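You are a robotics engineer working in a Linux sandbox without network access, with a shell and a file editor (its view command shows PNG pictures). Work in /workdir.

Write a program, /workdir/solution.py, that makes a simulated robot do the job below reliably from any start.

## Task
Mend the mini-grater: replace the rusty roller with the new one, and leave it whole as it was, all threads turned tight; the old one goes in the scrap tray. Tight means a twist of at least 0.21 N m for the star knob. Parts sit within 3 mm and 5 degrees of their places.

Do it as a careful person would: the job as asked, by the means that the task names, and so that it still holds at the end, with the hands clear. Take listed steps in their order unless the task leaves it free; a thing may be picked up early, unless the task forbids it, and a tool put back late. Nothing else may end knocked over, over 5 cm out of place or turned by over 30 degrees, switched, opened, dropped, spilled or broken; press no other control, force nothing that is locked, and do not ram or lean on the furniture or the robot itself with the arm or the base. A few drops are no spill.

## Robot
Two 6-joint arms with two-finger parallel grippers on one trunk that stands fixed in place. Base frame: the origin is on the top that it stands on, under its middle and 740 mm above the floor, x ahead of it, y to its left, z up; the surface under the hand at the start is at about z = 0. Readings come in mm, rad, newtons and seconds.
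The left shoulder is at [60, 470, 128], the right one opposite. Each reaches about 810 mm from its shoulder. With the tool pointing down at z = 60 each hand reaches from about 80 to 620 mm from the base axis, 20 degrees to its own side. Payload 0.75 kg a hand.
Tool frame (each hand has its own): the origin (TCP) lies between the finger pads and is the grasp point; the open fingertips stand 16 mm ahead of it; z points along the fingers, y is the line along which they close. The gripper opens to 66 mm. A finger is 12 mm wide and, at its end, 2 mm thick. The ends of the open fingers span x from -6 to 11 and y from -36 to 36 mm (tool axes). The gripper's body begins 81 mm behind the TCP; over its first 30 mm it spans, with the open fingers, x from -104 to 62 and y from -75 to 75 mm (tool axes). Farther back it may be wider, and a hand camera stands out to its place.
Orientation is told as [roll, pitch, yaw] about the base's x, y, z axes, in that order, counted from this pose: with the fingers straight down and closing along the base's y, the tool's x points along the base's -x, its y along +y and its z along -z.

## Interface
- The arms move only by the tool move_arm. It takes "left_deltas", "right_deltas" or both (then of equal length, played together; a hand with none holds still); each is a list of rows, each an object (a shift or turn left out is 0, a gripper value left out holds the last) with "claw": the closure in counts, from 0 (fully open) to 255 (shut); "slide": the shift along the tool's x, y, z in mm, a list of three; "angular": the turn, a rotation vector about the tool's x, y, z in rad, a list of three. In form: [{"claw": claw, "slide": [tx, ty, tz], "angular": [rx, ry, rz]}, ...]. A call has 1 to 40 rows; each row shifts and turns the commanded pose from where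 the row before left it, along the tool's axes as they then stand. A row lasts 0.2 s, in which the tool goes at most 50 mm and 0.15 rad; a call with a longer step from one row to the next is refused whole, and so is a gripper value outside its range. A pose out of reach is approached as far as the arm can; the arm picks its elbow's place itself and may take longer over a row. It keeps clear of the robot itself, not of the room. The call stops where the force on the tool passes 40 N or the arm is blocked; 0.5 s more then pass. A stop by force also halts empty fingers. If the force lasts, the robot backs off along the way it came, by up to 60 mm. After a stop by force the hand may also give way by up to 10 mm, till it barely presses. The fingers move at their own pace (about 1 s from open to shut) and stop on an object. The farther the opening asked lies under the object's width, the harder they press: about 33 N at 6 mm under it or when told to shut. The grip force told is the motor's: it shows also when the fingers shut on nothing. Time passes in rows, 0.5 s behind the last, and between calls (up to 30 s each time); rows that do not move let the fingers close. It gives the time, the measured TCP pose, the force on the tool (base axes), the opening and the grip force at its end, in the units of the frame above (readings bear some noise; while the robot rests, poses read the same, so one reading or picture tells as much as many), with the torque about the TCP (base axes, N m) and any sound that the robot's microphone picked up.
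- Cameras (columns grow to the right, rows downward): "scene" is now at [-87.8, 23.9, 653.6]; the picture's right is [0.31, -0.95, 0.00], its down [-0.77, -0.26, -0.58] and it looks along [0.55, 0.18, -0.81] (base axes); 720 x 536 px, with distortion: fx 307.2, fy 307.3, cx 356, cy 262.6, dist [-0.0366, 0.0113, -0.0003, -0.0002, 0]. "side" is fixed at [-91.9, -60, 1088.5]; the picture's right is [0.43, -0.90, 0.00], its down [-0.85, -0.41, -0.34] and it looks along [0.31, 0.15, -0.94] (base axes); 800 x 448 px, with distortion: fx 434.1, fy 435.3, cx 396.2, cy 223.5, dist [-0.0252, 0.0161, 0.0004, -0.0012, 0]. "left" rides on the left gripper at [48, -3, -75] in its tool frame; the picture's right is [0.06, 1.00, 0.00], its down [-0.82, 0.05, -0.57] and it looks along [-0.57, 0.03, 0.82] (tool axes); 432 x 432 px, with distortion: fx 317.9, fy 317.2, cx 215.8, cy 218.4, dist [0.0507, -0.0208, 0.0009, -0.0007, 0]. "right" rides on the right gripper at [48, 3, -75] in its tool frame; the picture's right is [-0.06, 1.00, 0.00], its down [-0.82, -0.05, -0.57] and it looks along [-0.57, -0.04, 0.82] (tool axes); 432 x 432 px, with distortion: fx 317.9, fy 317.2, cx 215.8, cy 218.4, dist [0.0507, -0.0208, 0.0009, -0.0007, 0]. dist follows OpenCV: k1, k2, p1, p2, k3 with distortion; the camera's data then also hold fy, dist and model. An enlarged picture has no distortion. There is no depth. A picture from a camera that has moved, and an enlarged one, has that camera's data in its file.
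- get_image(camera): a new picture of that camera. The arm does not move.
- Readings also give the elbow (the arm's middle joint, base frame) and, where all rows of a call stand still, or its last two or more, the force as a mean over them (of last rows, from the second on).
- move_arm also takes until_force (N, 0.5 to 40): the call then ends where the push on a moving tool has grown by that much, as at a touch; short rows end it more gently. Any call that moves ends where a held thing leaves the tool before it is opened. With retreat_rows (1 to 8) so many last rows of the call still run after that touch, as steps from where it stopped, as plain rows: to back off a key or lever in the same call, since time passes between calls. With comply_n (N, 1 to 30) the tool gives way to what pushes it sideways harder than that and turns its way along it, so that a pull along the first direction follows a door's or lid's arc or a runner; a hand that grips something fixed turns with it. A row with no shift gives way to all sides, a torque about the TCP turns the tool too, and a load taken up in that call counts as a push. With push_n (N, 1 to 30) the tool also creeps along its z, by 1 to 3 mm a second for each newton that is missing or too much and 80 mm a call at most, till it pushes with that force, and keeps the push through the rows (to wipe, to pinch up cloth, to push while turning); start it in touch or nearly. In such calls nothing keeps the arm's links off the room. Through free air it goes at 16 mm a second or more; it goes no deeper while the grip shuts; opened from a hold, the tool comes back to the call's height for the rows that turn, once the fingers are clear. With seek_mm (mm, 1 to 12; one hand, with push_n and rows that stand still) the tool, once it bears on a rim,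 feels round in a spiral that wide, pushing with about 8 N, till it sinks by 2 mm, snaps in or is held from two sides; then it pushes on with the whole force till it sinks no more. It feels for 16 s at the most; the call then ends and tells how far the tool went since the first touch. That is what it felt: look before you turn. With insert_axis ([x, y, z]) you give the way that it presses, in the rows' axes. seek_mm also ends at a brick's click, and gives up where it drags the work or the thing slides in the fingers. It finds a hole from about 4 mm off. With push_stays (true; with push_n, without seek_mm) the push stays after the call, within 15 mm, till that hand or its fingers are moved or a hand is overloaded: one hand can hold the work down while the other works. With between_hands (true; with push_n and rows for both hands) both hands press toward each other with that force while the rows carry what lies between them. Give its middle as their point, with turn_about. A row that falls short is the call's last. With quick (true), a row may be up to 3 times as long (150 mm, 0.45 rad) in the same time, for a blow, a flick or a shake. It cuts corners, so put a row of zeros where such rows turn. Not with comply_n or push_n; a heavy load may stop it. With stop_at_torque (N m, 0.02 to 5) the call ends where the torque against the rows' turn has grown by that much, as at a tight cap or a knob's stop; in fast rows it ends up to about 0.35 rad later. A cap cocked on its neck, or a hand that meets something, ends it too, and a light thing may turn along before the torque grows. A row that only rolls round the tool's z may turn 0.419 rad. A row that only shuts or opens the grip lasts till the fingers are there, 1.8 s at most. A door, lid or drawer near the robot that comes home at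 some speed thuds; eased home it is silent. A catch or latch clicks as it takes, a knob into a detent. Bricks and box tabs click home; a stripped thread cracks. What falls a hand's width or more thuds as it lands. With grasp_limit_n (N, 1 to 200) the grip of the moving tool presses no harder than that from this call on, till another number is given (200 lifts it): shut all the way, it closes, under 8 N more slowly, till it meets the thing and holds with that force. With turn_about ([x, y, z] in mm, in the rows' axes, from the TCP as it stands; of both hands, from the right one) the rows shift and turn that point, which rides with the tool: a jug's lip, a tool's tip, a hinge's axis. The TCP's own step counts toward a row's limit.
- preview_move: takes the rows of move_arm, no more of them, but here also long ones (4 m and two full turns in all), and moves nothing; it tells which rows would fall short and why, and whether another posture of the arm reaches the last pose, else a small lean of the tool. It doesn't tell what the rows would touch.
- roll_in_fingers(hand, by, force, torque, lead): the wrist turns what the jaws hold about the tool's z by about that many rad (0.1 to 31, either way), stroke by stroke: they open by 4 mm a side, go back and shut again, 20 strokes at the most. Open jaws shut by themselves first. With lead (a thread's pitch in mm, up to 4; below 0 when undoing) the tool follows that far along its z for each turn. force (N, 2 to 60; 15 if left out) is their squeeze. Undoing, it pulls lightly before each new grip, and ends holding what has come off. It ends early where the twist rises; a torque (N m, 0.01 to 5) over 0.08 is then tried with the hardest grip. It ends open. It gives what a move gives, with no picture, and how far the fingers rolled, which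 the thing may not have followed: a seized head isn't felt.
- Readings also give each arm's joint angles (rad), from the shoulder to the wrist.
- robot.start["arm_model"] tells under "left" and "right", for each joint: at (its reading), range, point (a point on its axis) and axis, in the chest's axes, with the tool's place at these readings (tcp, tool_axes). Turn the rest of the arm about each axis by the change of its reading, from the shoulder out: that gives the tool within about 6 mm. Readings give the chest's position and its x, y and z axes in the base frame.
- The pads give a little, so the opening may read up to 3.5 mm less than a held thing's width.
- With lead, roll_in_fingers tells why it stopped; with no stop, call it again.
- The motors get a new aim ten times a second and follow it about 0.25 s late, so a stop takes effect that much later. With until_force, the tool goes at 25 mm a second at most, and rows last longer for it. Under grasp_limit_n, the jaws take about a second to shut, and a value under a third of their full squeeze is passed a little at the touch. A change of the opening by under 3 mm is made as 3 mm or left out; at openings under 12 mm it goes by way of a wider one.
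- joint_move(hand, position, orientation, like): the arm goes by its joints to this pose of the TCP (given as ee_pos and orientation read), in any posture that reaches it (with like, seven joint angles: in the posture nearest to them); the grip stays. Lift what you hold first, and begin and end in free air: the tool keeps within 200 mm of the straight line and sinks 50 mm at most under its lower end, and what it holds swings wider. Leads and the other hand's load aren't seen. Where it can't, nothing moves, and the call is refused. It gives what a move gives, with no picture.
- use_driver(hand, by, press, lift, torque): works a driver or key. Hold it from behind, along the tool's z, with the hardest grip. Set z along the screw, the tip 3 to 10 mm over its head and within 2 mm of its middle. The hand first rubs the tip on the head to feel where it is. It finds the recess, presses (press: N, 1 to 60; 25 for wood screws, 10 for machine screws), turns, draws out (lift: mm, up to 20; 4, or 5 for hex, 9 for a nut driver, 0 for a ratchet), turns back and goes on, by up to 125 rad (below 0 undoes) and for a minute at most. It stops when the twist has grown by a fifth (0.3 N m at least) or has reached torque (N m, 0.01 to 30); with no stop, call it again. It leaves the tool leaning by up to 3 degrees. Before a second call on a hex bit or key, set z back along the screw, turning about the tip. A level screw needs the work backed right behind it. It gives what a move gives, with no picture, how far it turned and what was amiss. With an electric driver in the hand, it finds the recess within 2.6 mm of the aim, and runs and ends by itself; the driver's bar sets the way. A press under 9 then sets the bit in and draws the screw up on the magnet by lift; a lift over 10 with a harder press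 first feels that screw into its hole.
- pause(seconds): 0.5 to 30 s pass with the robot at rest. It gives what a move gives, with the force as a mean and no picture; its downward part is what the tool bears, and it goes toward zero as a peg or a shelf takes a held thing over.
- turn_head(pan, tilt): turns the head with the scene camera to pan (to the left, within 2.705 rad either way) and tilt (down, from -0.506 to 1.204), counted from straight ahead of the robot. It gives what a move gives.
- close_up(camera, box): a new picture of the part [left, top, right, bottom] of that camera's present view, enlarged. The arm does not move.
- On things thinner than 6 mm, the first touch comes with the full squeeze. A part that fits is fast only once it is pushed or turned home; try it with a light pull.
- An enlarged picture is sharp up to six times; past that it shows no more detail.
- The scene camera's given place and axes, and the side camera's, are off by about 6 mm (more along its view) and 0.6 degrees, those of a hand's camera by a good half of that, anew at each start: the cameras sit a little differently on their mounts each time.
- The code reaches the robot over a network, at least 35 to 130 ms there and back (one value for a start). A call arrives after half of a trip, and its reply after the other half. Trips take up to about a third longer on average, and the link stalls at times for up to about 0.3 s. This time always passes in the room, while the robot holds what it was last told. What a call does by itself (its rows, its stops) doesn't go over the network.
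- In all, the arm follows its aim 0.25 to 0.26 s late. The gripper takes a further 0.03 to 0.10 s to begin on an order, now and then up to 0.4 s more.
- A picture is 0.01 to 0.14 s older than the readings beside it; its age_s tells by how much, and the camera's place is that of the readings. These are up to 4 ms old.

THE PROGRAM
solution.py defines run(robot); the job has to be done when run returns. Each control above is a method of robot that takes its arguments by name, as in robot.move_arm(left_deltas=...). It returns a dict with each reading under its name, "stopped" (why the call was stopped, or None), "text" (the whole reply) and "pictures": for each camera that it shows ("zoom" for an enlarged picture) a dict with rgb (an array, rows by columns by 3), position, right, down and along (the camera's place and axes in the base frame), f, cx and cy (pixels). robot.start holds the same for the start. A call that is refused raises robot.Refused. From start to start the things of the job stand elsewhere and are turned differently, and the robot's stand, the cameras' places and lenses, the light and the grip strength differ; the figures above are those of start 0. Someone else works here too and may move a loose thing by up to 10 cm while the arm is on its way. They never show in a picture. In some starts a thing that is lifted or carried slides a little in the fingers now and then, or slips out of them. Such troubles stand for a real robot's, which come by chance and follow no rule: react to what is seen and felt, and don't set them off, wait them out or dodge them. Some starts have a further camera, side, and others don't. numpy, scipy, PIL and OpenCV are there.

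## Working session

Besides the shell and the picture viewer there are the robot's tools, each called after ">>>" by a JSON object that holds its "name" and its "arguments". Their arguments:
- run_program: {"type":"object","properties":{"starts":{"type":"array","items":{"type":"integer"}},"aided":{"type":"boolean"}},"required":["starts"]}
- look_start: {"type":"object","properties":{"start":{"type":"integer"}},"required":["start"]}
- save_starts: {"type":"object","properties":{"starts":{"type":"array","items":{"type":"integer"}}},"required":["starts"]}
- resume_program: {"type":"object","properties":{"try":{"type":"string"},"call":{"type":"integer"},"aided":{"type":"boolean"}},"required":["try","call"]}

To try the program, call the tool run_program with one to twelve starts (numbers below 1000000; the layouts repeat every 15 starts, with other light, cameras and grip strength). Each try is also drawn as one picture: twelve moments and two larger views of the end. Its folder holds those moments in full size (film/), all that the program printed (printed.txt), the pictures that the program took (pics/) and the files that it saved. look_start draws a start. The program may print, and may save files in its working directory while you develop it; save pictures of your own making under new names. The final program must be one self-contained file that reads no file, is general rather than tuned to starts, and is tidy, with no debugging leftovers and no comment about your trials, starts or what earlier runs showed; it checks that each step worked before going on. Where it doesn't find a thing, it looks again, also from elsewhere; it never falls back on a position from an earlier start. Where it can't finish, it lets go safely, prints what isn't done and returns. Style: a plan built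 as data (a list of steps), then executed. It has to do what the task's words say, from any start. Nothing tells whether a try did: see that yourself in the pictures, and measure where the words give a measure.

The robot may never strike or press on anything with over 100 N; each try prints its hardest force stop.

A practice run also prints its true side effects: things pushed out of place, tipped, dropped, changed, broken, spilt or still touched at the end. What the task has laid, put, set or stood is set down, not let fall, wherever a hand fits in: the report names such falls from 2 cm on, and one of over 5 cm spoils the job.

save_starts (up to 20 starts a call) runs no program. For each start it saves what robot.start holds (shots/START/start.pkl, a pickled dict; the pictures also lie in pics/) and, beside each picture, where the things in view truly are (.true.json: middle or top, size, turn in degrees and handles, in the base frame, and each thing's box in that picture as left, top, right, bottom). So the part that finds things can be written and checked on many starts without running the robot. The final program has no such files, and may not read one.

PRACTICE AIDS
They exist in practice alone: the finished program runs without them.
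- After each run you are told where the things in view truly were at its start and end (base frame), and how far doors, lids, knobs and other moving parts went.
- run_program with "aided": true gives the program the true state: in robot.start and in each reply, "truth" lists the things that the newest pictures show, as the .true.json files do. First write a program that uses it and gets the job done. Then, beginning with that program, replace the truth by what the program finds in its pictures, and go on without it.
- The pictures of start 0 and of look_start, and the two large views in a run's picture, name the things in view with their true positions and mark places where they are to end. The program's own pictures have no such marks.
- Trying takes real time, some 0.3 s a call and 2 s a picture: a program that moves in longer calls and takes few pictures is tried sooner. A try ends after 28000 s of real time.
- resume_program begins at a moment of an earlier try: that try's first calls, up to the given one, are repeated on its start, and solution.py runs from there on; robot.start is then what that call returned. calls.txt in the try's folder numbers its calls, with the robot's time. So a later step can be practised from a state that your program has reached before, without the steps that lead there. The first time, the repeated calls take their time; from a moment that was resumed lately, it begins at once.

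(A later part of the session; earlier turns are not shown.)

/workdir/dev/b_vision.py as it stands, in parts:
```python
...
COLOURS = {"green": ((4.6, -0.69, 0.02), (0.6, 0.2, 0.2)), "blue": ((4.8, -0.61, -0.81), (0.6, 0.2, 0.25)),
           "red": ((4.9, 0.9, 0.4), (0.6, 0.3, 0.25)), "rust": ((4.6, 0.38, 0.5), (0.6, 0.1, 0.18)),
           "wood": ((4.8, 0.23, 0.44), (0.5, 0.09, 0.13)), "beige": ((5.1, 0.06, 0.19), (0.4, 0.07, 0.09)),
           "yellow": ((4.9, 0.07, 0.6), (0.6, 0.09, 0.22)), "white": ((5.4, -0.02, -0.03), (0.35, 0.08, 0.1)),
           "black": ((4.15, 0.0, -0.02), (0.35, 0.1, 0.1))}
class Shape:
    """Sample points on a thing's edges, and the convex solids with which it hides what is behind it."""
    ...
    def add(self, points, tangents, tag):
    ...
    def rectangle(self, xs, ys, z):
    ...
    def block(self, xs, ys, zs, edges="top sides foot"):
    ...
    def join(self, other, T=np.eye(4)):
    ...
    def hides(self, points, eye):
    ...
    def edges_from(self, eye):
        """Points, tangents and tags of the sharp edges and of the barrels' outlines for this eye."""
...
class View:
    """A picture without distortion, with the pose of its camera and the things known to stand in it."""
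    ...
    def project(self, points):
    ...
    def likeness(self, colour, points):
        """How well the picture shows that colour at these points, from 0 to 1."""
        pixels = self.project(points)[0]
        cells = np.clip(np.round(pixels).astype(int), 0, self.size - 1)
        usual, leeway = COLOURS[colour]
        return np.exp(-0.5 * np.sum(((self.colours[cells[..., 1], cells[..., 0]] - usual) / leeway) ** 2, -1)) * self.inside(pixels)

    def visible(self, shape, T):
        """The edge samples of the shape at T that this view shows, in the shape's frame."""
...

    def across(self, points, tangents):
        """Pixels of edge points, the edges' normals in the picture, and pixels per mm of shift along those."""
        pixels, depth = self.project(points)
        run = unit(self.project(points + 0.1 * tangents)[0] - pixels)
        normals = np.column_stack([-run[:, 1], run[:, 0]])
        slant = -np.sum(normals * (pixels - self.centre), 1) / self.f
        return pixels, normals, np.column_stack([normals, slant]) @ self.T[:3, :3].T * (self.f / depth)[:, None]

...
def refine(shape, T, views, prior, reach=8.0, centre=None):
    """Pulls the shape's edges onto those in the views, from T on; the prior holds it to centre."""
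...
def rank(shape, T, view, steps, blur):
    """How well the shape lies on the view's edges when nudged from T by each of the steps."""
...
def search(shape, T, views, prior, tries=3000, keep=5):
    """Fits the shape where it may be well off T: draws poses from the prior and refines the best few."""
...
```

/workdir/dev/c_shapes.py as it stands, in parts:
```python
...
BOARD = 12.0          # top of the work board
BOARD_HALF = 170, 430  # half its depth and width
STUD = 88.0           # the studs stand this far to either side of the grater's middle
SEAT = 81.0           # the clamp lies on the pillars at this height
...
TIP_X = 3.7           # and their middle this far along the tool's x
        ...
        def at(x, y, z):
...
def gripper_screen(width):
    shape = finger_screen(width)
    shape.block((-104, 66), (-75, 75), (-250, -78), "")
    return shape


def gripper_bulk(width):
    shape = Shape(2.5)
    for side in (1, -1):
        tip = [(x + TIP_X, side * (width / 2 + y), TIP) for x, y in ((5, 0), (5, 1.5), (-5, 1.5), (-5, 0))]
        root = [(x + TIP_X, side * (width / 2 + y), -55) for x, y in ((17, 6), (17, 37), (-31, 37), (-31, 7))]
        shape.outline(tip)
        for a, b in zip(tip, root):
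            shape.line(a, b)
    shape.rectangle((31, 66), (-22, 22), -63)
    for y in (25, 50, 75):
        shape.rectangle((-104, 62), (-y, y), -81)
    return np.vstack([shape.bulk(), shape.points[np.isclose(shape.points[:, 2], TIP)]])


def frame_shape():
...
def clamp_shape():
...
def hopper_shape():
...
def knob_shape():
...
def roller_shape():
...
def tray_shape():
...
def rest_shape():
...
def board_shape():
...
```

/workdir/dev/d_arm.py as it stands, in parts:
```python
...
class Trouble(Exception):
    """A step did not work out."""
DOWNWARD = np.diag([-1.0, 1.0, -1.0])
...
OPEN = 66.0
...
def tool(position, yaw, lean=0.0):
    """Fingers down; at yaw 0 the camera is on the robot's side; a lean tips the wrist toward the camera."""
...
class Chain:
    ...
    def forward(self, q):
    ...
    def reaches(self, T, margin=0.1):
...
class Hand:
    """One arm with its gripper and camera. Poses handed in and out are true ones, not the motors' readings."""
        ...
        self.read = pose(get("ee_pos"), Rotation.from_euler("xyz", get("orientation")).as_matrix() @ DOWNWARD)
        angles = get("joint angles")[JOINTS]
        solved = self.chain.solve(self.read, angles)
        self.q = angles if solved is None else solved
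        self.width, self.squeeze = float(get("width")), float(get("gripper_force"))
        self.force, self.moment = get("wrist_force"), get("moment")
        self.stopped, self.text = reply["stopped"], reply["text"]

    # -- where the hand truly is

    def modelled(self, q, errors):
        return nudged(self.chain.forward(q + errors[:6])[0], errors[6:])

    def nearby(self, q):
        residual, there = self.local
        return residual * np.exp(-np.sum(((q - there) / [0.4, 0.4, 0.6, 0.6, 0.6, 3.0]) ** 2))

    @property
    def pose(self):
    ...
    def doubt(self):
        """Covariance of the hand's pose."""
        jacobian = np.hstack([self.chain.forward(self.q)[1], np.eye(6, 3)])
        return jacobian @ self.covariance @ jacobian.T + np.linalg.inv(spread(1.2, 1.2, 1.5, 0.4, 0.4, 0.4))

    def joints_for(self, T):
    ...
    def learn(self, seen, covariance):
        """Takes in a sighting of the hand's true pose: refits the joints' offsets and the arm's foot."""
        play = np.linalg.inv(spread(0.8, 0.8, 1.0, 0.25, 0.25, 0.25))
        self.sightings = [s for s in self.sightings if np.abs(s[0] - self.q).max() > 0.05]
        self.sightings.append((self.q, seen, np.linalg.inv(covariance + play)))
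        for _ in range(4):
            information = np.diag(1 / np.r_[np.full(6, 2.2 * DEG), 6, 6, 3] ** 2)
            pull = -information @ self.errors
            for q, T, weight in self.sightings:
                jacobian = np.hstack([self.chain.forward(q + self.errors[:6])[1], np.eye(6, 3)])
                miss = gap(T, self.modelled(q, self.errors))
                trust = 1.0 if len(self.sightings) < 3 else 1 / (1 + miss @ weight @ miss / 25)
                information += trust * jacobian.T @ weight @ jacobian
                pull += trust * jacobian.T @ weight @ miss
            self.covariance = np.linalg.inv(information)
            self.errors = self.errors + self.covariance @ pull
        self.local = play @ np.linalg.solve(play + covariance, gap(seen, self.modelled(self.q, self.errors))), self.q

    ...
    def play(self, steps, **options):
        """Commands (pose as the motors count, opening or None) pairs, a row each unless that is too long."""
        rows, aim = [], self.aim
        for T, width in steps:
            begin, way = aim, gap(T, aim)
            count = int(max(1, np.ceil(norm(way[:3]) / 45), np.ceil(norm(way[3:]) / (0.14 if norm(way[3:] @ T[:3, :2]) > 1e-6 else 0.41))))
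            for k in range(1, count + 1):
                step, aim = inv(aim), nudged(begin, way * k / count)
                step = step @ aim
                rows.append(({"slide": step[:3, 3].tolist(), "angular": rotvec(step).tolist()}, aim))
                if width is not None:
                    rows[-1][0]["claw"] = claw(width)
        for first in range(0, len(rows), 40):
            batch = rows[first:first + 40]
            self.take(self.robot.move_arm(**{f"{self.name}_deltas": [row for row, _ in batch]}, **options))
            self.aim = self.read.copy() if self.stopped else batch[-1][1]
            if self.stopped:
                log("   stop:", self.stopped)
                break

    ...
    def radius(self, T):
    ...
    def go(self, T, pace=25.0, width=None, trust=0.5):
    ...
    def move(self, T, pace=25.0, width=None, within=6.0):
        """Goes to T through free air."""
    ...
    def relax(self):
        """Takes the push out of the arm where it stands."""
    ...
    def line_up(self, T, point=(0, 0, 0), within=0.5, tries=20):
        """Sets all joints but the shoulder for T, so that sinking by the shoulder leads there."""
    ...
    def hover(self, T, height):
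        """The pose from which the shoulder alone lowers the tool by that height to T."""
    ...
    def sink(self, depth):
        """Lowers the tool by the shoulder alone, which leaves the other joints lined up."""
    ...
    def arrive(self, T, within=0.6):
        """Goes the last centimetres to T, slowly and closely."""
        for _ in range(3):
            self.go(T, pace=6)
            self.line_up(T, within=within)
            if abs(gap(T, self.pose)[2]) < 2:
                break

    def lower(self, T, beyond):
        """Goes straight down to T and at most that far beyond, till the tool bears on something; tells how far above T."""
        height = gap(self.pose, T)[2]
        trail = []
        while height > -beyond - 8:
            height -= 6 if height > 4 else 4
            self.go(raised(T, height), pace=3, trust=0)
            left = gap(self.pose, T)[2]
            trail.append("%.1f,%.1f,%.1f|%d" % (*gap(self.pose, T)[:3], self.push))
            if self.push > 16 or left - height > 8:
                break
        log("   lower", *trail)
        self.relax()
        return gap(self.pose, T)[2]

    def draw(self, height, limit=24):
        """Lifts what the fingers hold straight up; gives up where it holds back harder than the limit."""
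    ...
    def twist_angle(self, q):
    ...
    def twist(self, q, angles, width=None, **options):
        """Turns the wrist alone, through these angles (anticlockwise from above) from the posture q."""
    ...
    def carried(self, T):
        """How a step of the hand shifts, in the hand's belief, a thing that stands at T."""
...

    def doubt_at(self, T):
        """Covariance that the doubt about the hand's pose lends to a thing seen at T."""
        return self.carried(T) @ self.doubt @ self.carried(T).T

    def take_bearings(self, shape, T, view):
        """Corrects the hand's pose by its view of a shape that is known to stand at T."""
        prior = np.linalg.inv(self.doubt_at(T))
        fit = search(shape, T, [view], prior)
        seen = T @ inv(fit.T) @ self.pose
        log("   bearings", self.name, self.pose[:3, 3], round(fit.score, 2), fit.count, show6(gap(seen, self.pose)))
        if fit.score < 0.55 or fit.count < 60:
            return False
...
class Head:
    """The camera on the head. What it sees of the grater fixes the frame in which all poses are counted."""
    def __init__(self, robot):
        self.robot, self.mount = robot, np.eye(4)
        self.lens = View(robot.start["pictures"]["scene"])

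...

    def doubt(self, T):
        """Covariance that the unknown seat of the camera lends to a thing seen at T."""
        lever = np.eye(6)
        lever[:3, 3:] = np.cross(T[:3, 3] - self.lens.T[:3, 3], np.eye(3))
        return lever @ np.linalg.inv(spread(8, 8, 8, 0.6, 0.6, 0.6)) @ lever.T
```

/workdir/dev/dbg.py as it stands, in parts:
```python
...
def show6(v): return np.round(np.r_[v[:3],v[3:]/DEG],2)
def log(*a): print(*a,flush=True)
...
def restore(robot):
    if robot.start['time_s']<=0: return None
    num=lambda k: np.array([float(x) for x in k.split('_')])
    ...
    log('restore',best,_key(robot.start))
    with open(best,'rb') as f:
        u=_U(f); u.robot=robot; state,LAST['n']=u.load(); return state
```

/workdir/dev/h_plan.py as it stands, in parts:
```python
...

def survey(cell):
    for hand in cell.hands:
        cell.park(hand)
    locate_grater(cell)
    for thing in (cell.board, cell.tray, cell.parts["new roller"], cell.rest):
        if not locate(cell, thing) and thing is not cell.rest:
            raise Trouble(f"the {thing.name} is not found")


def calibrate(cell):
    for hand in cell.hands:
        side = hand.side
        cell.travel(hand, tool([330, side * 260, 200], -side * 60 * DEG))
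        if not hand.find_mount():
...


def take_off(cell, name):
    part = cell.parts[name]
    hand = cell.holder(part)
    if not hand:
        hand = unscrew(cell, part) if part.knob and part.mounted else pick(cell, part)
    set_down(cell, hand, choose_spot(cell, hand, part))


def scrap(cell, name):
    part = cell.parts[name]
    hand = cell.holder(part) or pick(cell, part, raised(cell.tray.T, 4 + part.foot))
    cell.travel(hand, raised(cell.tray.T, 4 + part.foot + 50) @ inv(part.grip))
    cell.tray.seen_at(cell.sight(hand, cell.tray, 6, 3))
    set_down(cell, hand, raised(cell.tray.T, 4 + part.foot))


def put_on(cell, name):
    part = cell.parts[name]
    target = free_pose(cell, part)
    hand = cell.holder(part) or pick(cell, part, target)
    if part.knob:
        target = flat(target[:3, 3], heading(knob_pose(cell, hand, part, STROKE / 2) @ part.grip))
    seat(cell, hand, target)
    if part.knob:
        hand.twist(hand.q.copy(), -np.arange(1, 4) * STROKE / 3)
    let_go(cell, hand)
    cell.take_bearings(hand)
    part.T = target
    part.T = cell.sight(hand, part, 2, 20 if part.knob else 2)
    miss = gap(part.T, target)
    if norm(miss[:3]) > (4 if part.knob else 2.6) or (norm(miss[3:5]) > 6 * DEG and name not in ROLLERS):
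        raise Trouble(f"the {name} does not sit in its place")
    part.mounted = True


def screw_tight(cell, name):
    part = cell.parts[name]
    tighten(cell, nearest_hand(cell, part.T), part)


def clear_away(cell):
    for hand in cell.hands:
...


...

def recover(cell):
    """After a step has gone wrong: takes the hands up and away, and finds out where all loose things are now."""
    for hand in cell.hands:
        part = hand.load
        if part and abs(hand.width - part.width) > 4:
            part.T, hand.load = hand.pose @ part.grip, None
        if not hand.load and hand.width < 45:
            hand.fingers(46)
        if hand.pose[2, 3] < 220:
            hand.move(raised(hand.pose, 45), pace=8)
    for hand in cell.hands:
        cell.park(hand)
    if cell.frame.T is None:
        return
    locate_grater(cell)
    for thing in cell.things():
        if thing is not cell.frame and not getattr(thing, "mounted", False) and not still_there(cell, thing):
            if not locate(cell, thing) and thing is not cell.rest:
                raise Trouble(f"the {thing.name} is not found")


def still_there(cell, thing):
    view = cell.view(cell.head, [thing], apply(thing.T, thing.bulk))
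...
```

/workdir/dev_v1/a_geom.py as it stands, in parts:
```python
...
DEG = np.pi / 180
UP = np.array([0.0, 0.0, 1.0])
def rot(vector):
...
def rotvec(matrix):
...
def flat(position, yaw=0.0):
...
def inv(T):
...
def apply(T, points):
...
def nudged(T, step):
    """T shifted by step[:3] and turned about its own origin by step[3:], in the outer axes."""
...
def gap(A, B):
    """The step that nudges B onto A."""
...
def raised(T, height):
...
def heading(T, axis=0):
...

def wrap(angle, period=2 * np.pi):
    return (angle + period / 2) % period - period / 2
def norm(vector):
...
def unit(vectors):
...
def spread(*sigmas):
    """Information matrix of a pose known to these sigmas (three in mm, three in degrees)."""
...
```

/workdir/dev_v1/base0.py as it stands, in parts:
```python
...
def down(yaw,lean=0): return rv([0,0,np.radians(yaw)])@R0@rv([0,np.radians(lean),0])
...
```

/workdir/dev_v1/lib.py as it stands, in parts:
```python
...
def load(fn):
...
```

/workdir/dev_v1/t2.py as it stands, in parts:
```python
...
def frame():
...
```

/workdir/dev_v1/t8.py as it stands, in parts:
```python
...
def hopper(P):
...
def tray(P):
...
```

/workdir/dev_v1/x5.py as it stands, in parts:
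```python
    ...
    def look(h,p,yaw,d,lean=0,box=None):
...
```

View /workdir/pics/m.png

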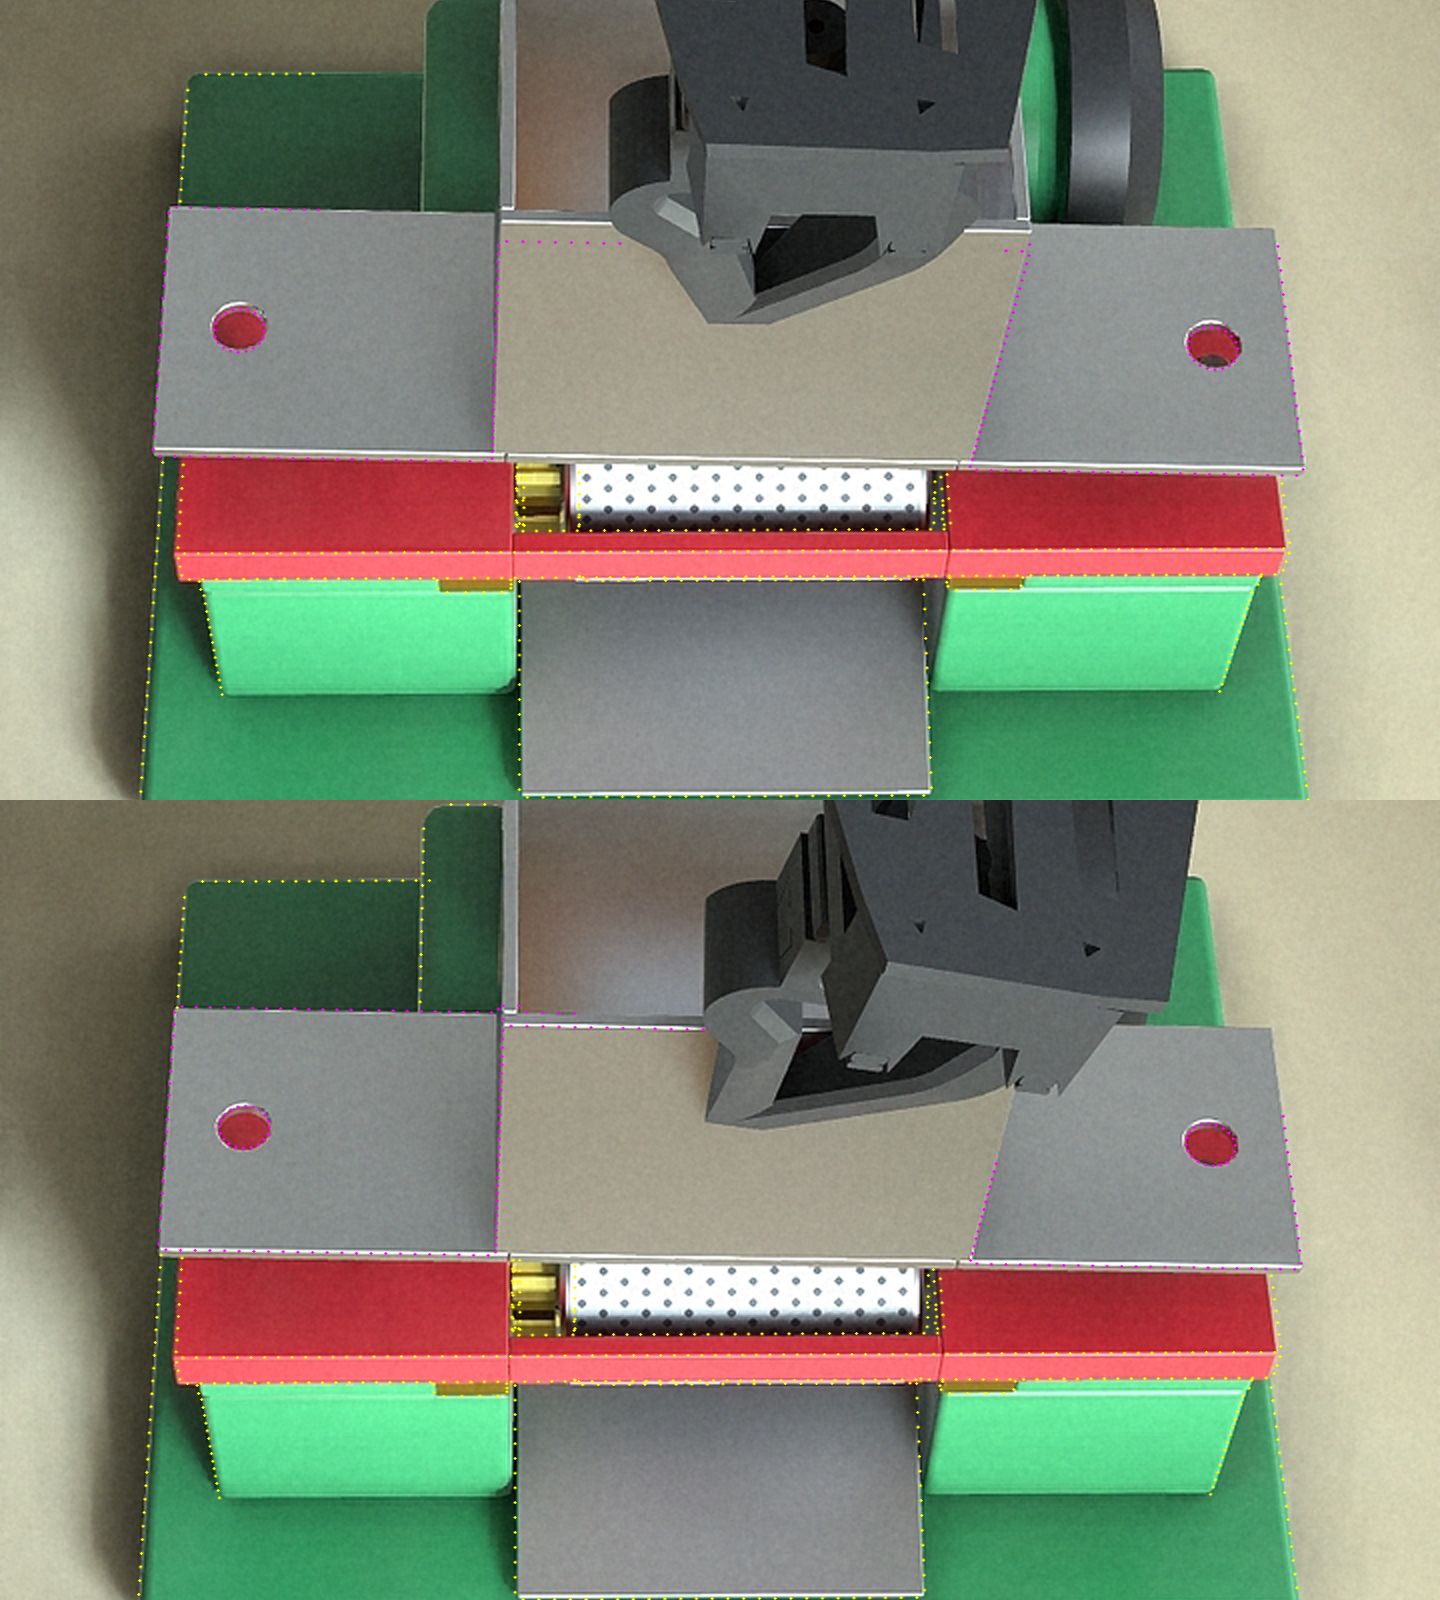

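```bash
cd /workdir; python3 - <<'E'
p='dev/a_geom.py'; s=open(p).read()
s=s.replace('''def wrap(''','''def tilt(T):
    """The angle between the pose's z axis and the vertical."""
    return np.arccos(np.clip(T[2, 2], -1, 1))


def wrap(''')
s+='''
def leeway(*sigmas):
    """The covariance that goes with spread."""
    return np.linalg.inv(spread(*sigmas))
'''
s=s.replace('''** 2)

def leeway''','''** 2)


def leeway''')
open(p,'w').write(s)

p='dev/b_vision.py'; s=open(p).read()
s=s.replace("usual, leeway = COLOURS[colour]","usual, scatter = COLOURS[colour]").replace("- usual) / leeway)","- usual) / scatter)")
s=s.replace('''    def across(self''','''    def share(self, shape, T):
        """How much of what the shape at T turns to the camera is in the picture and not hidden by other things."""
        eye = apply(inv(T), self.T[:3, 3])
        return len(self.visible(shape, T)[0]) / max(1, np.sum(~shape.hides(shape.edges_from(eye)[0], eye)))

    def across(self''')
open(p,'w').write(s)

p='dev/c_shapes.py'; s=open(p).read()
s=s.replace('''        shape.rectangle((-104, 62), (-y, y), -81)
''','''        shape.rectangle((-104, 62), (-y, y), -81)
    for x, z in ((-116, -95), (-128, -110)):
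        shape.rectangle((x, 70), (-35, 35), z)
''')
s=s.replace("shape.block((-104, 66), (-75, 75), (-250, -78), \"\")","shape.block((-104, 66), (-75, 75), (-250, -78), \"\")")
open(p,'w').write(s)

p='dev/d_arm.py'; s=open(p).read()
s=s.replace("np.linalg.inv(spread(1.2, 1.2, 1.5, 0.4, 0.4, 0.4))","leeway(1.2, 1.2, 1.5, 0.4, 0.4, 0.4)").replace("np.linalg.inv(spread(0.8, 0.8, 1.0, 0.25, 0.25, 0.25))","leeway(0.8, 0.8, 1.0, 0.25, 0.25, 0.25)").replace("np.linalg.inv(spread(8, 8, 8, 0.6, 0.6, 0.6))","leeway(8, 8, 8, 0.6, 0.6, 0.6)")
s=s.replace('''            self.go(T, pace=6)
            self.line_up''','''            self.go(T, pace=6)
            if self.push > 20 or gap(self.pose, T)[2] > 9:
                self.relax()
                raise Trouble(f"something is in the {self.name} hand's way")
            self.line_up''')
s=s.replace('''        height = gap(self.pose, T)[2]
        trail = []''','''        left = height = gap(self.pose, T)[2]
        trail = []''')
s=s.replace('''            left = gap(self.pose, T)[2]
            trail''','''            before, left = left, gap(self.pose, T)[2]
            trail''')
s=s.replace("if self.push > 16 or left - height > 8:","if self.push > 16 or left - height > 8 or (left < 1 and left - height > 3 and before - left < 1):")
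open(p,'w').write(s)
E
cat > dev/e_cell.py <<'E'


# ---------------------------------------------------------------- what stands on the table

THREAD = 7.0          # a knob rises this far before it leaves its thread
STROKE = 60 * DEG     # the wrist turns a knob this far between two grips
TIGHT = 0.3           # N m beyond free running: safely over the 0.21 asked for
APPROACH = 36.0       # the hand looks from this far above where it grips
WORKPLACE = np.array([[30.0, -680.0], [540.0, 680.0]])   # corners of the part of the table that the hands reach


def lattice(xs, ys, z):
    return [(x, y, z) for x in xs for y in ys]


class Thing:
    """Something on the table. T is its pose as last seen, and sure tells whether it is thought to be there still.

    paint: points that show each of its colours; foot: how far its origin lies above what it rests on;
    period: the turn after which it looks the same."""

    mounted, tilts = False, (0,)

    def __init__(self, name, shape, paint=None, foot=0.0, period=180):
        self.name, self.shape, self.paint, self.foot, self.period = name, shape, paint or {}, foot, period * DEG
        self.bulk, self.T, self.sure = shape.bulk(), None, False
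        self.radius = np.linalg.norm(self.bulk[:, :2], axis=1).max()

    def resting(self, rotation):
        """The thing, turned like that, on the plane z = 0."""
        upright = rotation[2, 2] > 0.99
        return pose([0, 0, self.foot if upright else -(self.bulk @ rotation[2]).min()], rotation)

    def settled(self, T):
        """A fitted pose without the slight tilt that only the fit lends it."""
        return flat(T[:3, 3], heading(T, 1) - np.pi / 2) if tilt(T) < 6 * DEG else T

    def seen_at(self, T):
        self.T, self.sure = self.settled(T), True

    def spin(self, T):
        """Covariance of a turn about its own axis that nothing keeps it from."""
        return np.zeros((6, 6))

    def tint(self, view, T, shifts=np.zeros((1, 3))):
        """How well the view shows the thing's colours where it would stand at T, shifted by each of the shifts."""
        if not self.paint:
            return np.full(len(shifts), 0.5)
        return np.hstack([view.likeness(colour, apply(T, points) + shifts[:, None]) for colour, points in self.paint.items()]).mean(1)


class Part(Thing):
    """A part of the grater.

    seat: its origin in the grater; entry: how far above that it meets the grater; hold: the TCP's height above its
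    origin; width: the opening at which it is gripped; opening: that with which the fingers come and go."""

    rise = 0.0

    def __init__(self, name, shape, seat, entry, hold, width, opening, **looks):
        super().__init__(name, shape, **looks)
        self.seat, self.entry, self.hold, self.width, self.opening = flat(seat), entry, hold, width, opening
        self.mounted, self.grip = True, None

    def grips(self):
        """The ways to take it, each as its pose in the tool's frame."""
        return [inv(tool([0, 0, self.hold], yaw * DEG)) for yaw in (-90, 90)]


class Roller(Part):
    def __init__(self, name, colour):
        paint = {colour: lattice((-8, 8), (-24, -4, 14), 8), "yellow": lattice((-9, 0, 9), (35,), 11)}
        super().__init__(name, roller_shape(), (0, -0.7, 74), 14, 9, 41.3, 54, paint=paint, foot=21.25, period=360)

    def settled(self, T):
        across = unit(np.cross(T[:3, 1], UP))
        return pose(T[:3, 3], np.column_stack([across, T[:3, 1], np.cross(across, T[:3, 1])]))

    def grips(self):
        return [inv(tool([0, y, self.hold], yaw * DEG, lean * DEG)) for y in (-18, -3, 12) for lean in range(-30, 31, 6) for yaw in (-90, 90)]


class Knob(Part):
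    rise, tilts = THREAD, (0, 45, 90, 180)

    def __init__(self, name, side):
        paint = {"black": lattice((-8, 0, 8), (-8, 0, 8), 15)}
        super().__init__(name, knob_shape(), (0, side * STUD, 93), 15, 21, 31.3, 46, paint=paint, period=60)
        self.strokes = 0

    def spin(self, T):
        axis = np.r_[0, 0, 0, T[:3, 2]]
        return np.outer(axis, axis) * (20 * DEG) ** 2

    def grips(self):
        """Straight from above if it stands upright; else across its axis, with the tool leaning."""
        standing = abs(self.T[2, 2]) > 0.98
        yaws = np.arange(0, 360, 30) * DEG if standing else heading(self.T, 2) + np.array([0, np.pi])
        star = apply(self.T, [0, 0, 14.7])
        leaning = [tool(star, yaw, lean * DEG) @ pose([-TIP_X, 0, -depth])
                   for yaw in yaws for lean in range(-48, 49, 16 if standing else 8) for depth in (8, 14)]
        straight = [inv(tool([0, 0, self.hold], yaw * DEG)) for yaw in range(0, 360, 15)]
        return straight * bool(tilt(self.T) < 25 * DEG) + [inv(T) @ self.T for T in leaning]


def parts():
    return [Knob("left knob", 1), Knob("right knob", -1),
            Part("hopper", hopper_shape(), (0, 0, SEAT + 10), 17, 66, 51.5, OPEN),
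            Part("clamp", clamp_shape(), (0, 0, SEAT), 27, 15.3, 55.4, OPEN, paint={"red": lattice((-16, 16), (-90, -55, 55, 90), 10)}),
            Roller("rusty roller", "rust"), Roller("new roller", "white")]


def furnishings():
    green = lattice((-40,), (-100, -60, 60, 100), 25) + lattice((120,), (-105, 105), 25) + lattice((94,), (-55, 25), 94)
    return [Thing("grater", frame_shape(), {"green": green}, -BOARD, 360),
            Thing("board", board_shape(), {"beige": lattice((-150, 150), range(-400, 401, 200), 0)}),
            Thing("tray", tray_shape(), {"blue": lattice((-25, 25), (-55, 0, 55), 15)}),
            Thing("roller rest", rest_shape(), {"wood": lattice((-20, 20), (-50, 0, 50), 5), "beige": lattice((-42, 42), (-70, 70), 0)})]


class Relief:
    """How high the things stand over each spot of the table."""

    CELL, CORNER, SIZE = 3.0, np.array([-150.0, -800.0]), (320, 534)

    def __init__(self, things):
        heights = np.full(self.SIZE, -100, np.float32)
        for thing in things:
            points = apply(thing.T, thing.bulk)
            low, high = self.cells(points.min(0) - 5), self.cells(points.max(0) + 5)
            grid = np.mgrid[low[0]:high[0] + 1, low[1]:high[1] + 1].reshape(2, -1).T
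            above = np.column_stack([grid * self.CELL + self.CORNER, np.full(len(grid), 400.0)])
            entry = thing.shape.entry(apply(inv(thing.T), above), np.tile(-400 * thing.T[2, :3], (len(grid), 1)))
            np.maximum.at(heights, tuple(grid.T), 400 * (1 - np.minimum(entry, 1.25)))
            np.maximum.at(heights, tuple(self.cells(points).T), points[:, 2])
        self.widened = {0: heights}

    def cells(self, points):
        return np.clip(np.round((points[..., :2] - self.CORNER) / self.CELL).astype(int), 0, np.array(self.SIZE) - 1)

    def heights(self, points, margin=0):
        """The greatest height of what stands within the margin of each point."""
        if margin not in self.widened:
            disc = cv2.getStructuringElement(cv2.MORPH_ELLIPSE, (2 * round(margin / self.CELL) + 1,) * 2)
            self.widened[margin] = cv2.dilate(self.widened[0], disc)
        cells = self.cells(points)
        return self.widened[margin][cells[..., 0], cells[..., 1]]

    def headroom(self, points, margin):
        return float((points[:, 2] - self.heights(points, margin)).min())

    def clearance(self, points):
        """How far the points stay clear of the things, up to 24 mm; below 0 where they meet one."""
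        for margin in (24, 18, 12, 9, 6, 3, 0):
            if self.headroom(points, margin) > min(margin, 10):
                return margin
        return -10


class Cell:
    """The robot and what it knows of the table."""

    def __init__(self, robot):
        self.hands, self.head = [Hand(robot, "left"), Hand(robot, "right")], Head(robot)
        self.frame, self.board, self.tray, self.rest = furnishings()
        self.parts = {part.name: part for part in parts()}
        self.parts["new roller"].mounted = False

    def things(self, without=()):
        """All that is known to stand on the board or on the grater."""
        for part in self.parts.values():
            if part.mounted and self.frame.T is not None:
                part.T = self.frame.T @ part.seat
        return [thing for thing in (self.frame, self.tray, self.rest, *self.parts.values())
                if thing.T is not None and not self.holder(thing) and thing not in without]

    def assembled(self):
        """The frame and what is mounted on it, save the knobs: those may be turned any way."""
        return [self.frame] + [part for part in self.parts.values() if part.mounted and not isinstance(part, Knob)]

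    def assembly(self):
        shape = Shape().join(self.frame.shape)
        for part in self.assembled()[1:]:
            shape.join(part.shape, part.seat)
        return shape

    def holder(self, thing):
        return next((hand for hand in self.hands if hand.load is thing), None)

    def free_pose(self, part):
        """The part's pose on the grater when nothing holds it there."""
        return raised(self.frame.T @ part.seat, part.rise)

    def ground(self, points):
        """The height of the board or the table under these points."""
        if self.board.T is None:
            return np.full(points.shape[:-1], BOARD)
        return BOARD * np.all(np.abs((points[..., :2] - self.board.T[:2, 3]) @ self.board.T[:2, :2]) < np.add(BOARD_HALF, 2), -1)

    # -- getting about

    def home(self, hand):
        return tool([300, hand.side * 330, 280], -hand.side * 30 * DEG)

    def travel(self, hand, T, width=None):
        """Takes the hand to T, with the other one out of the way."""
        for other in self.hands:
            if other is not hand:
                self.withdraw(other)
        self.route(hand, T, width)

    def withdraw(self, hand):
        if norm(gap(hand.pose, self.home(hand))[:3]) > 30:
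            self.route(hand, self.home(hand))

    def route(self, hand, T, width=None):
        """Takes the hand to T: straight up, across as low as the things allow, and straight down."""
        relief, start = Relief(self.things()), hand.pose
        points = gripper_bulk(max(hand.width, width or 0))
        if hand.load:
            points = np.vstack([points, apply(hand.load.grip, hand.load.bulk)])
        first, last = hand.q, hand.joints_for(T)
        shares = np.linspace(0, 1, 2 + int(norm(gap(T, start)[:2]) / 10 + np.abs(last - first).max() / 0.1))
        path = [pose(start[:3, 3] + s * gap(T, start)[:3], hand.modelled(first + s * (last - first), hand.errors)[:3, :3]) for s in shares]
        swept = [apply(P, points) for P in path]
        lifts = np.array([max(0.0, 14 - relief.headroom(body, 15), BOARD + 8 - body[:, 2].min()) for body in swept])
        if len(path) <= 3:
            lifts[:] = 0
        corners, k = [0], 0
        while k < len(path) - 1:
            k = max(j for j in range(k + 1, len(path))
                    if np.all(lifts[k:j + 1] < np.interp(shares[k:j + 1], shares[[k, j]], lifts[[k, j]]) + 3))
            corners.append(k)
        stops = [raised(path[k], lifts[k]) for k in corners if lifts[k] > 2]
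        log("   travel", hand.name, start[:3, 3], *[P[:3, 3] for P in stops], T[:3, 3])
        for P in stops + [T]:
            hand.move(P, width=width)

    # -- seeing

    def view(self, camera, subject=(), around=None):
        """A picture of a hand's or the head's camera, in which all but the subject is known to stand in the way."""
        view = camera.view(around)
        view.screens += [(thing.shape, thing.T) for thing in self.things(subject) if thing.sure or thing.mounted]
        for hand in self.hands:
            if hand is not camera:
                view.screens.append((gripper_screen(hand.width), hand.pose))
            if hand.load and hand.load not in subject:
                view.screens.append((hand.load.shape, hand.pose @ hand.load.grip))
        return view

    def take_bearings(self, hand):
        return hand.take_bearings(self.assembly(), self.frame.T, self.view(hand, self.assembled()))

    def sight(self, hand, thing, off=4.0, turned=3.0):
        """Looks for a thing near its last pose; gives the pose in which it is seen, or None."""
        view = self.view(hand, [thing], apply(thing.T, thing.bulk))
        prior = np.linalg.inv(leeway(off, off, off / 2, turned / 1.5, turned / 1.5, turned) + thing.spin(thing.T))
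        fit = search(thing.shape, thing.T, [view], prior)
        log("   sight", thing.name, round(fit.score, 2), fit.count, round(view.share(thing.shape, fit.T), 2), round(thing.tint(view, fit.T)[0], 2), show6(gap(fit.T, thing.T)))
        return fit.T if fit.score > 0.57 and fit.count > 30 else None

    def check_grip(self, hand):
        """Makes sure that the part is still between the fingers, and measures how it sits there."""
        part = hand.load
        if not hand.holds():
            raise Trouble(f"the {part.name} is not in the fingers")
        T = hand.pose @ part.grip
        view = self.view(hand, [part], apply(T, part.bulk))
        lever = hand.carried(T) @ np.kron(np.eye(2), hand.pose[:3, :3])
        fits = []
        for slid in (1, 3):
            play = leeway(2.5 * slid, 0.6, 2.5 * slid, 2 if isinstance(part, Knob) else 0.6, 3 * slid, 0.5)
            fits.append(search(part.shape, T, [view], np.linalg.inv(lever @ play @ lever.T + part.spin(T))))
        fit = fits[int(fits[1].score > fits[0].score + 0.03)]
        log("   grip", part.name, hand.width, [round(f.score, 2) for f in fits], fit.count, show6(gap(inv(hand.pose) @ fit.T, part.grip)))
        if fit.score < 0.5:
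            raise Trouble(f"the {part.name} is not seen in the fingers")
        part.grip = inv(hand.pose) @ fit.T

    def cross_check(self, hand):
        """Measures with the head's camera how the held part stands to the grater, whose studs it may hide from the hand's."""
        part, T = hand.load, hand.pose @ hand.load.grip
        around = np.vstack([apply(T, part.bulk), apply(self.frame.T, lattice((-50, 25), (-115, 115), 20))])
        view = self.view(self.head, self.assembled() + [part], around)
        others = view.screens
        view.screens = others + [(part.shape, T)]
        grater = search(self.assembly(), self.frame.T, [view], spread(2, 2, 1, 0.2, 0.2, 0.4))
        view.T = self.frame.T @ inv(grater.T) @ view.T
        view.screens = others + [(self.assembly(), self.frame.T)]
        fit = refine(part.shape, T, [view], spread(0.6, 0.8, 0.6, 0.3, 0.2, 0.2))
        log("   cross", round(grater.score, 2), show6(gap(grater.T, self.frame.T)), round(fit.score, 2), fit.count, show6(gap(fit.T, T)))
        if min(grater.score, fit.score) > 0.55 and fit.count > 40:
            part.grip = inv(hand.pose) @ fit.T
E
cat > dev/f_find.py <<'E'


# ---------------------------------------------------------------- finding things

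def guesses(cell, thing, view, area):
    """The likeliest poses of a thing within the area, by its colours and edges in the view."""
    pitch = np.clip(thing.radius / 5, 4, 10)
    places = np.mgrid[area[0, 0]:area[1, 0] + 1:pitch, area[0, 1]:area[1, 1] + 1:pitch].reshape(2, -1).T
    places = np.column_stack([places, cell.ground(places)])
    relief = Relief([other for other in cell.things([thing]) if isinstance(thing, Part) and (other.sure or other.mounted)])
    blur = int(np.clip(2 * round(0.6 * pitch * view.f / view.project(places.mean(0))[1]), 4, 16))
    chosen = []
    for angle in thing.tilts:
        options = []
        for yaw in np.arange(0, 2 * np.pi if angle % 180 else thing.period, 1.2 * pitch / thing.radius):
            rest = thing.resting(rot([0, 0, yaw]) @ rot([angle * DEG, 0, 0]))
            probes = apply(rest, thing.bulk[::len(thing.bulk) // 40]) + places[:, None]
            shifts = places + np.outer((relief.heights(probes) - probes[..., 2]).max(1).clip(0), UP)
            tints = thing.tint(view, rest, shifts)
            likely = np.argsort(-tints)[:400 if thing.paint else None]
            middle = shifts[likely[0]] if thing.paint else shifts.mean(0)
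            steps = np.column_stack([shifts[likely] - middle, np.zeros((len(likely), 3))])
            merits = rank(thing.shape, nudged(rest, middle), view, steps, blur) + 0.4 * tints[likely]
            options += [(merits[k], nudged(rest, shifts[likely[k]])) for k in np.argsort(-merits)[:8]]
        distinct = []
        for _, T in sorted(options, key=lambda option: -option[0]):
            if len(distinct) < 4 and all(norm(gap(T, P)[:2]) + thing.radius * abs(wrap(gap(T, P)[5], thing.period)) > 4 * pitch for P in distinct):
                distinct.append(T)
        chosen += distinct
    return chosen


def find(cell, camera, thing, area, made_of=()):
    """Looks for a thing within the area, then closer at the best guesses; gives its pose, or None."""
    def fit_in(view, T, off):
        aloft = isinstance(thing, Part) and apply(T, thing.bulk)[:, 2].min() > BOARD + 8
        sunk, tilted = (7, 12) if aloft else (2, 5) if isinstance(thing, Part) else (1, 0.3)
        loose = leeway(off, off, sunk, tilted, tilted, off / thing.radius / DEG) + thing.spin(T) + camera.doubt_at(T)
        fit = search(thing.shape, T, [view], np.linalg.inv(loose), tries=1500, keep=3)
        shown = min(1.0, 1.25 * view.share(thing.shape, fit.T))
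        return shown * fit.score + (1 - shown) * 0.3 + 0.4 * thing.tint(view, fit.T)[0], fit

    subject = [thing, *made_of]
    wide = cell.view(camera, subject, lattice(area[:, 0], area[:, 1], 0) + lattice(area[:, 0], area[:, 1], 100))
    starts = guesses(cell, thing, wide, area) + ([cell.free_pose(thing)] if isinstance(thing, Part) else [])
    rough = sorted((fit_in(wide, T, 7) for T in starts), key=lambda option: -option[0])
    close, seen_at = [], None
    for merit, fit in rough[:2 * len(thing.tilts)]:
        if merit >= rough[0][0] - 0.2:
            if seen_at is None or norm(gap(fit.T, seen_at)[:3]) > 25:
                view, seen_at = cell.view(camera, subject, apply(fit.T, thing.bulk)), fit.T
            close.append(fit_in(view, fit.T, 3))
    log("   find", thing.name, np.array([m for m, _ in rough[:5]]), *[np.array((m, f.score, f.count, tilt(f.T) / DEG)) for m, f in close])
    merit, fit = max(close, key=lambda option: option[0])
    return fit.T if merit > 0.82 and fit.score > 0.55 else None


def area_round(T, reach):
    return np.clip([T[:2, 3] - reach, T[:2, 3] + reach], *WORKPLACE)


def locate_grater(cell):
    """Finds the grater with the head's camera; the first time, that also tells how the camera sits."""
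    grater = Thing("grater", cell.assembly(), cell.frame.paint, cell.frame.foot, 360)
    if cell.frame.T is not None:
        view = cell.view(cell.head, cell.assembled(), apply(cell.frame.T, grater.bulk))
        fit = search(grater.shape, cell.frame.T, [view], spread(5, 5, 0.3, 0.1, 0.1, 2))
        log("   grater", round(fit.score, 2), show6(gap(fit.T, cell.frame.T)))
        if fit.score > 0.6:
            cell.frame.seen_at(raised(fit.T, -fit.T[2, 3]))
            return
    for pan in (0.0, 0.4, -0.4):
        cell.head.turn(pan)
        T = find(cell, cell.head, grater, WORKPLACE, cell.assembled())
        if T is not None:
            cell.frame.seen_at(raised(T, -T[2, 3]))
            cell.head.learn(cell.frame.T @ inv(T))
            return
    raise Trouble("the grater is not found")


def lookouts(cell, thing):
    """Cameras and areas in which to look for a thing: the head's camera first, then the hands' from above."""
    middles = [flat([x, y, 0]) for x, y in ((320, -450), (320, -270), (320, -90), (320, 90), (320, 270), (320, 450), (130, -130), (130, 130))]
    if thing.T is not None:
        yield cell.head, area_round(thing.T, 140)
        middles = sorted(middles + [flat(np.clip(thing.T[:3, 3], [220, -500, 0], [420, 500, 0]))], key=lambda T: norm(gap(T, thing.T)[:2]))
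    yield cell.head, WORKPLACE
    for middle in middles:
        hand = cell.hands[int(middle[1, 3] < 0)]
        for yaw in (-90, 0):
            T = middle @ tool([0, 0, 240], hand.side * yaw * DEG) @ pose([90, 0, 0])
            if hand.radius(T) > 170 and hand.chain.reaches(T):
                cell.travel(hand, T)
                yield hand, area_round(middle, 130)


def spot(cell, camera, thing, area):
    """Finds a thing within the area and notes its pose, turned as nearly as may be as it was; tells whether it did."""
    T = find(cell, camera, thing, area)
    if T is not None:
        turn = 0.0 if thing.T is None else heading(thing.T, 1) - heading(T, 1)
        thing.seen_at(T @ flat([0, 0, 0], turn - wrap(turn, thing.period)))
    return T is not None


def locate(cell, thing):
    if not any(spot(cell, camera, thing, area) for camera, area in lookouts(cell, thing)):
        raise Trouble(f"the {thing.name} is not found")


def has_moved(cell, thing):
    """Whether the head's camera shows that the thing is no longer where it was."""
    view = cell.view(cell.head, [thing], apply(thing.T, thing.bulk))
    prior = np.linalg.inv(leeway(3, 3, 1.5, 1.5, 1.5, 3 / thing.radius / DEG) + thing.spin(thing.T))
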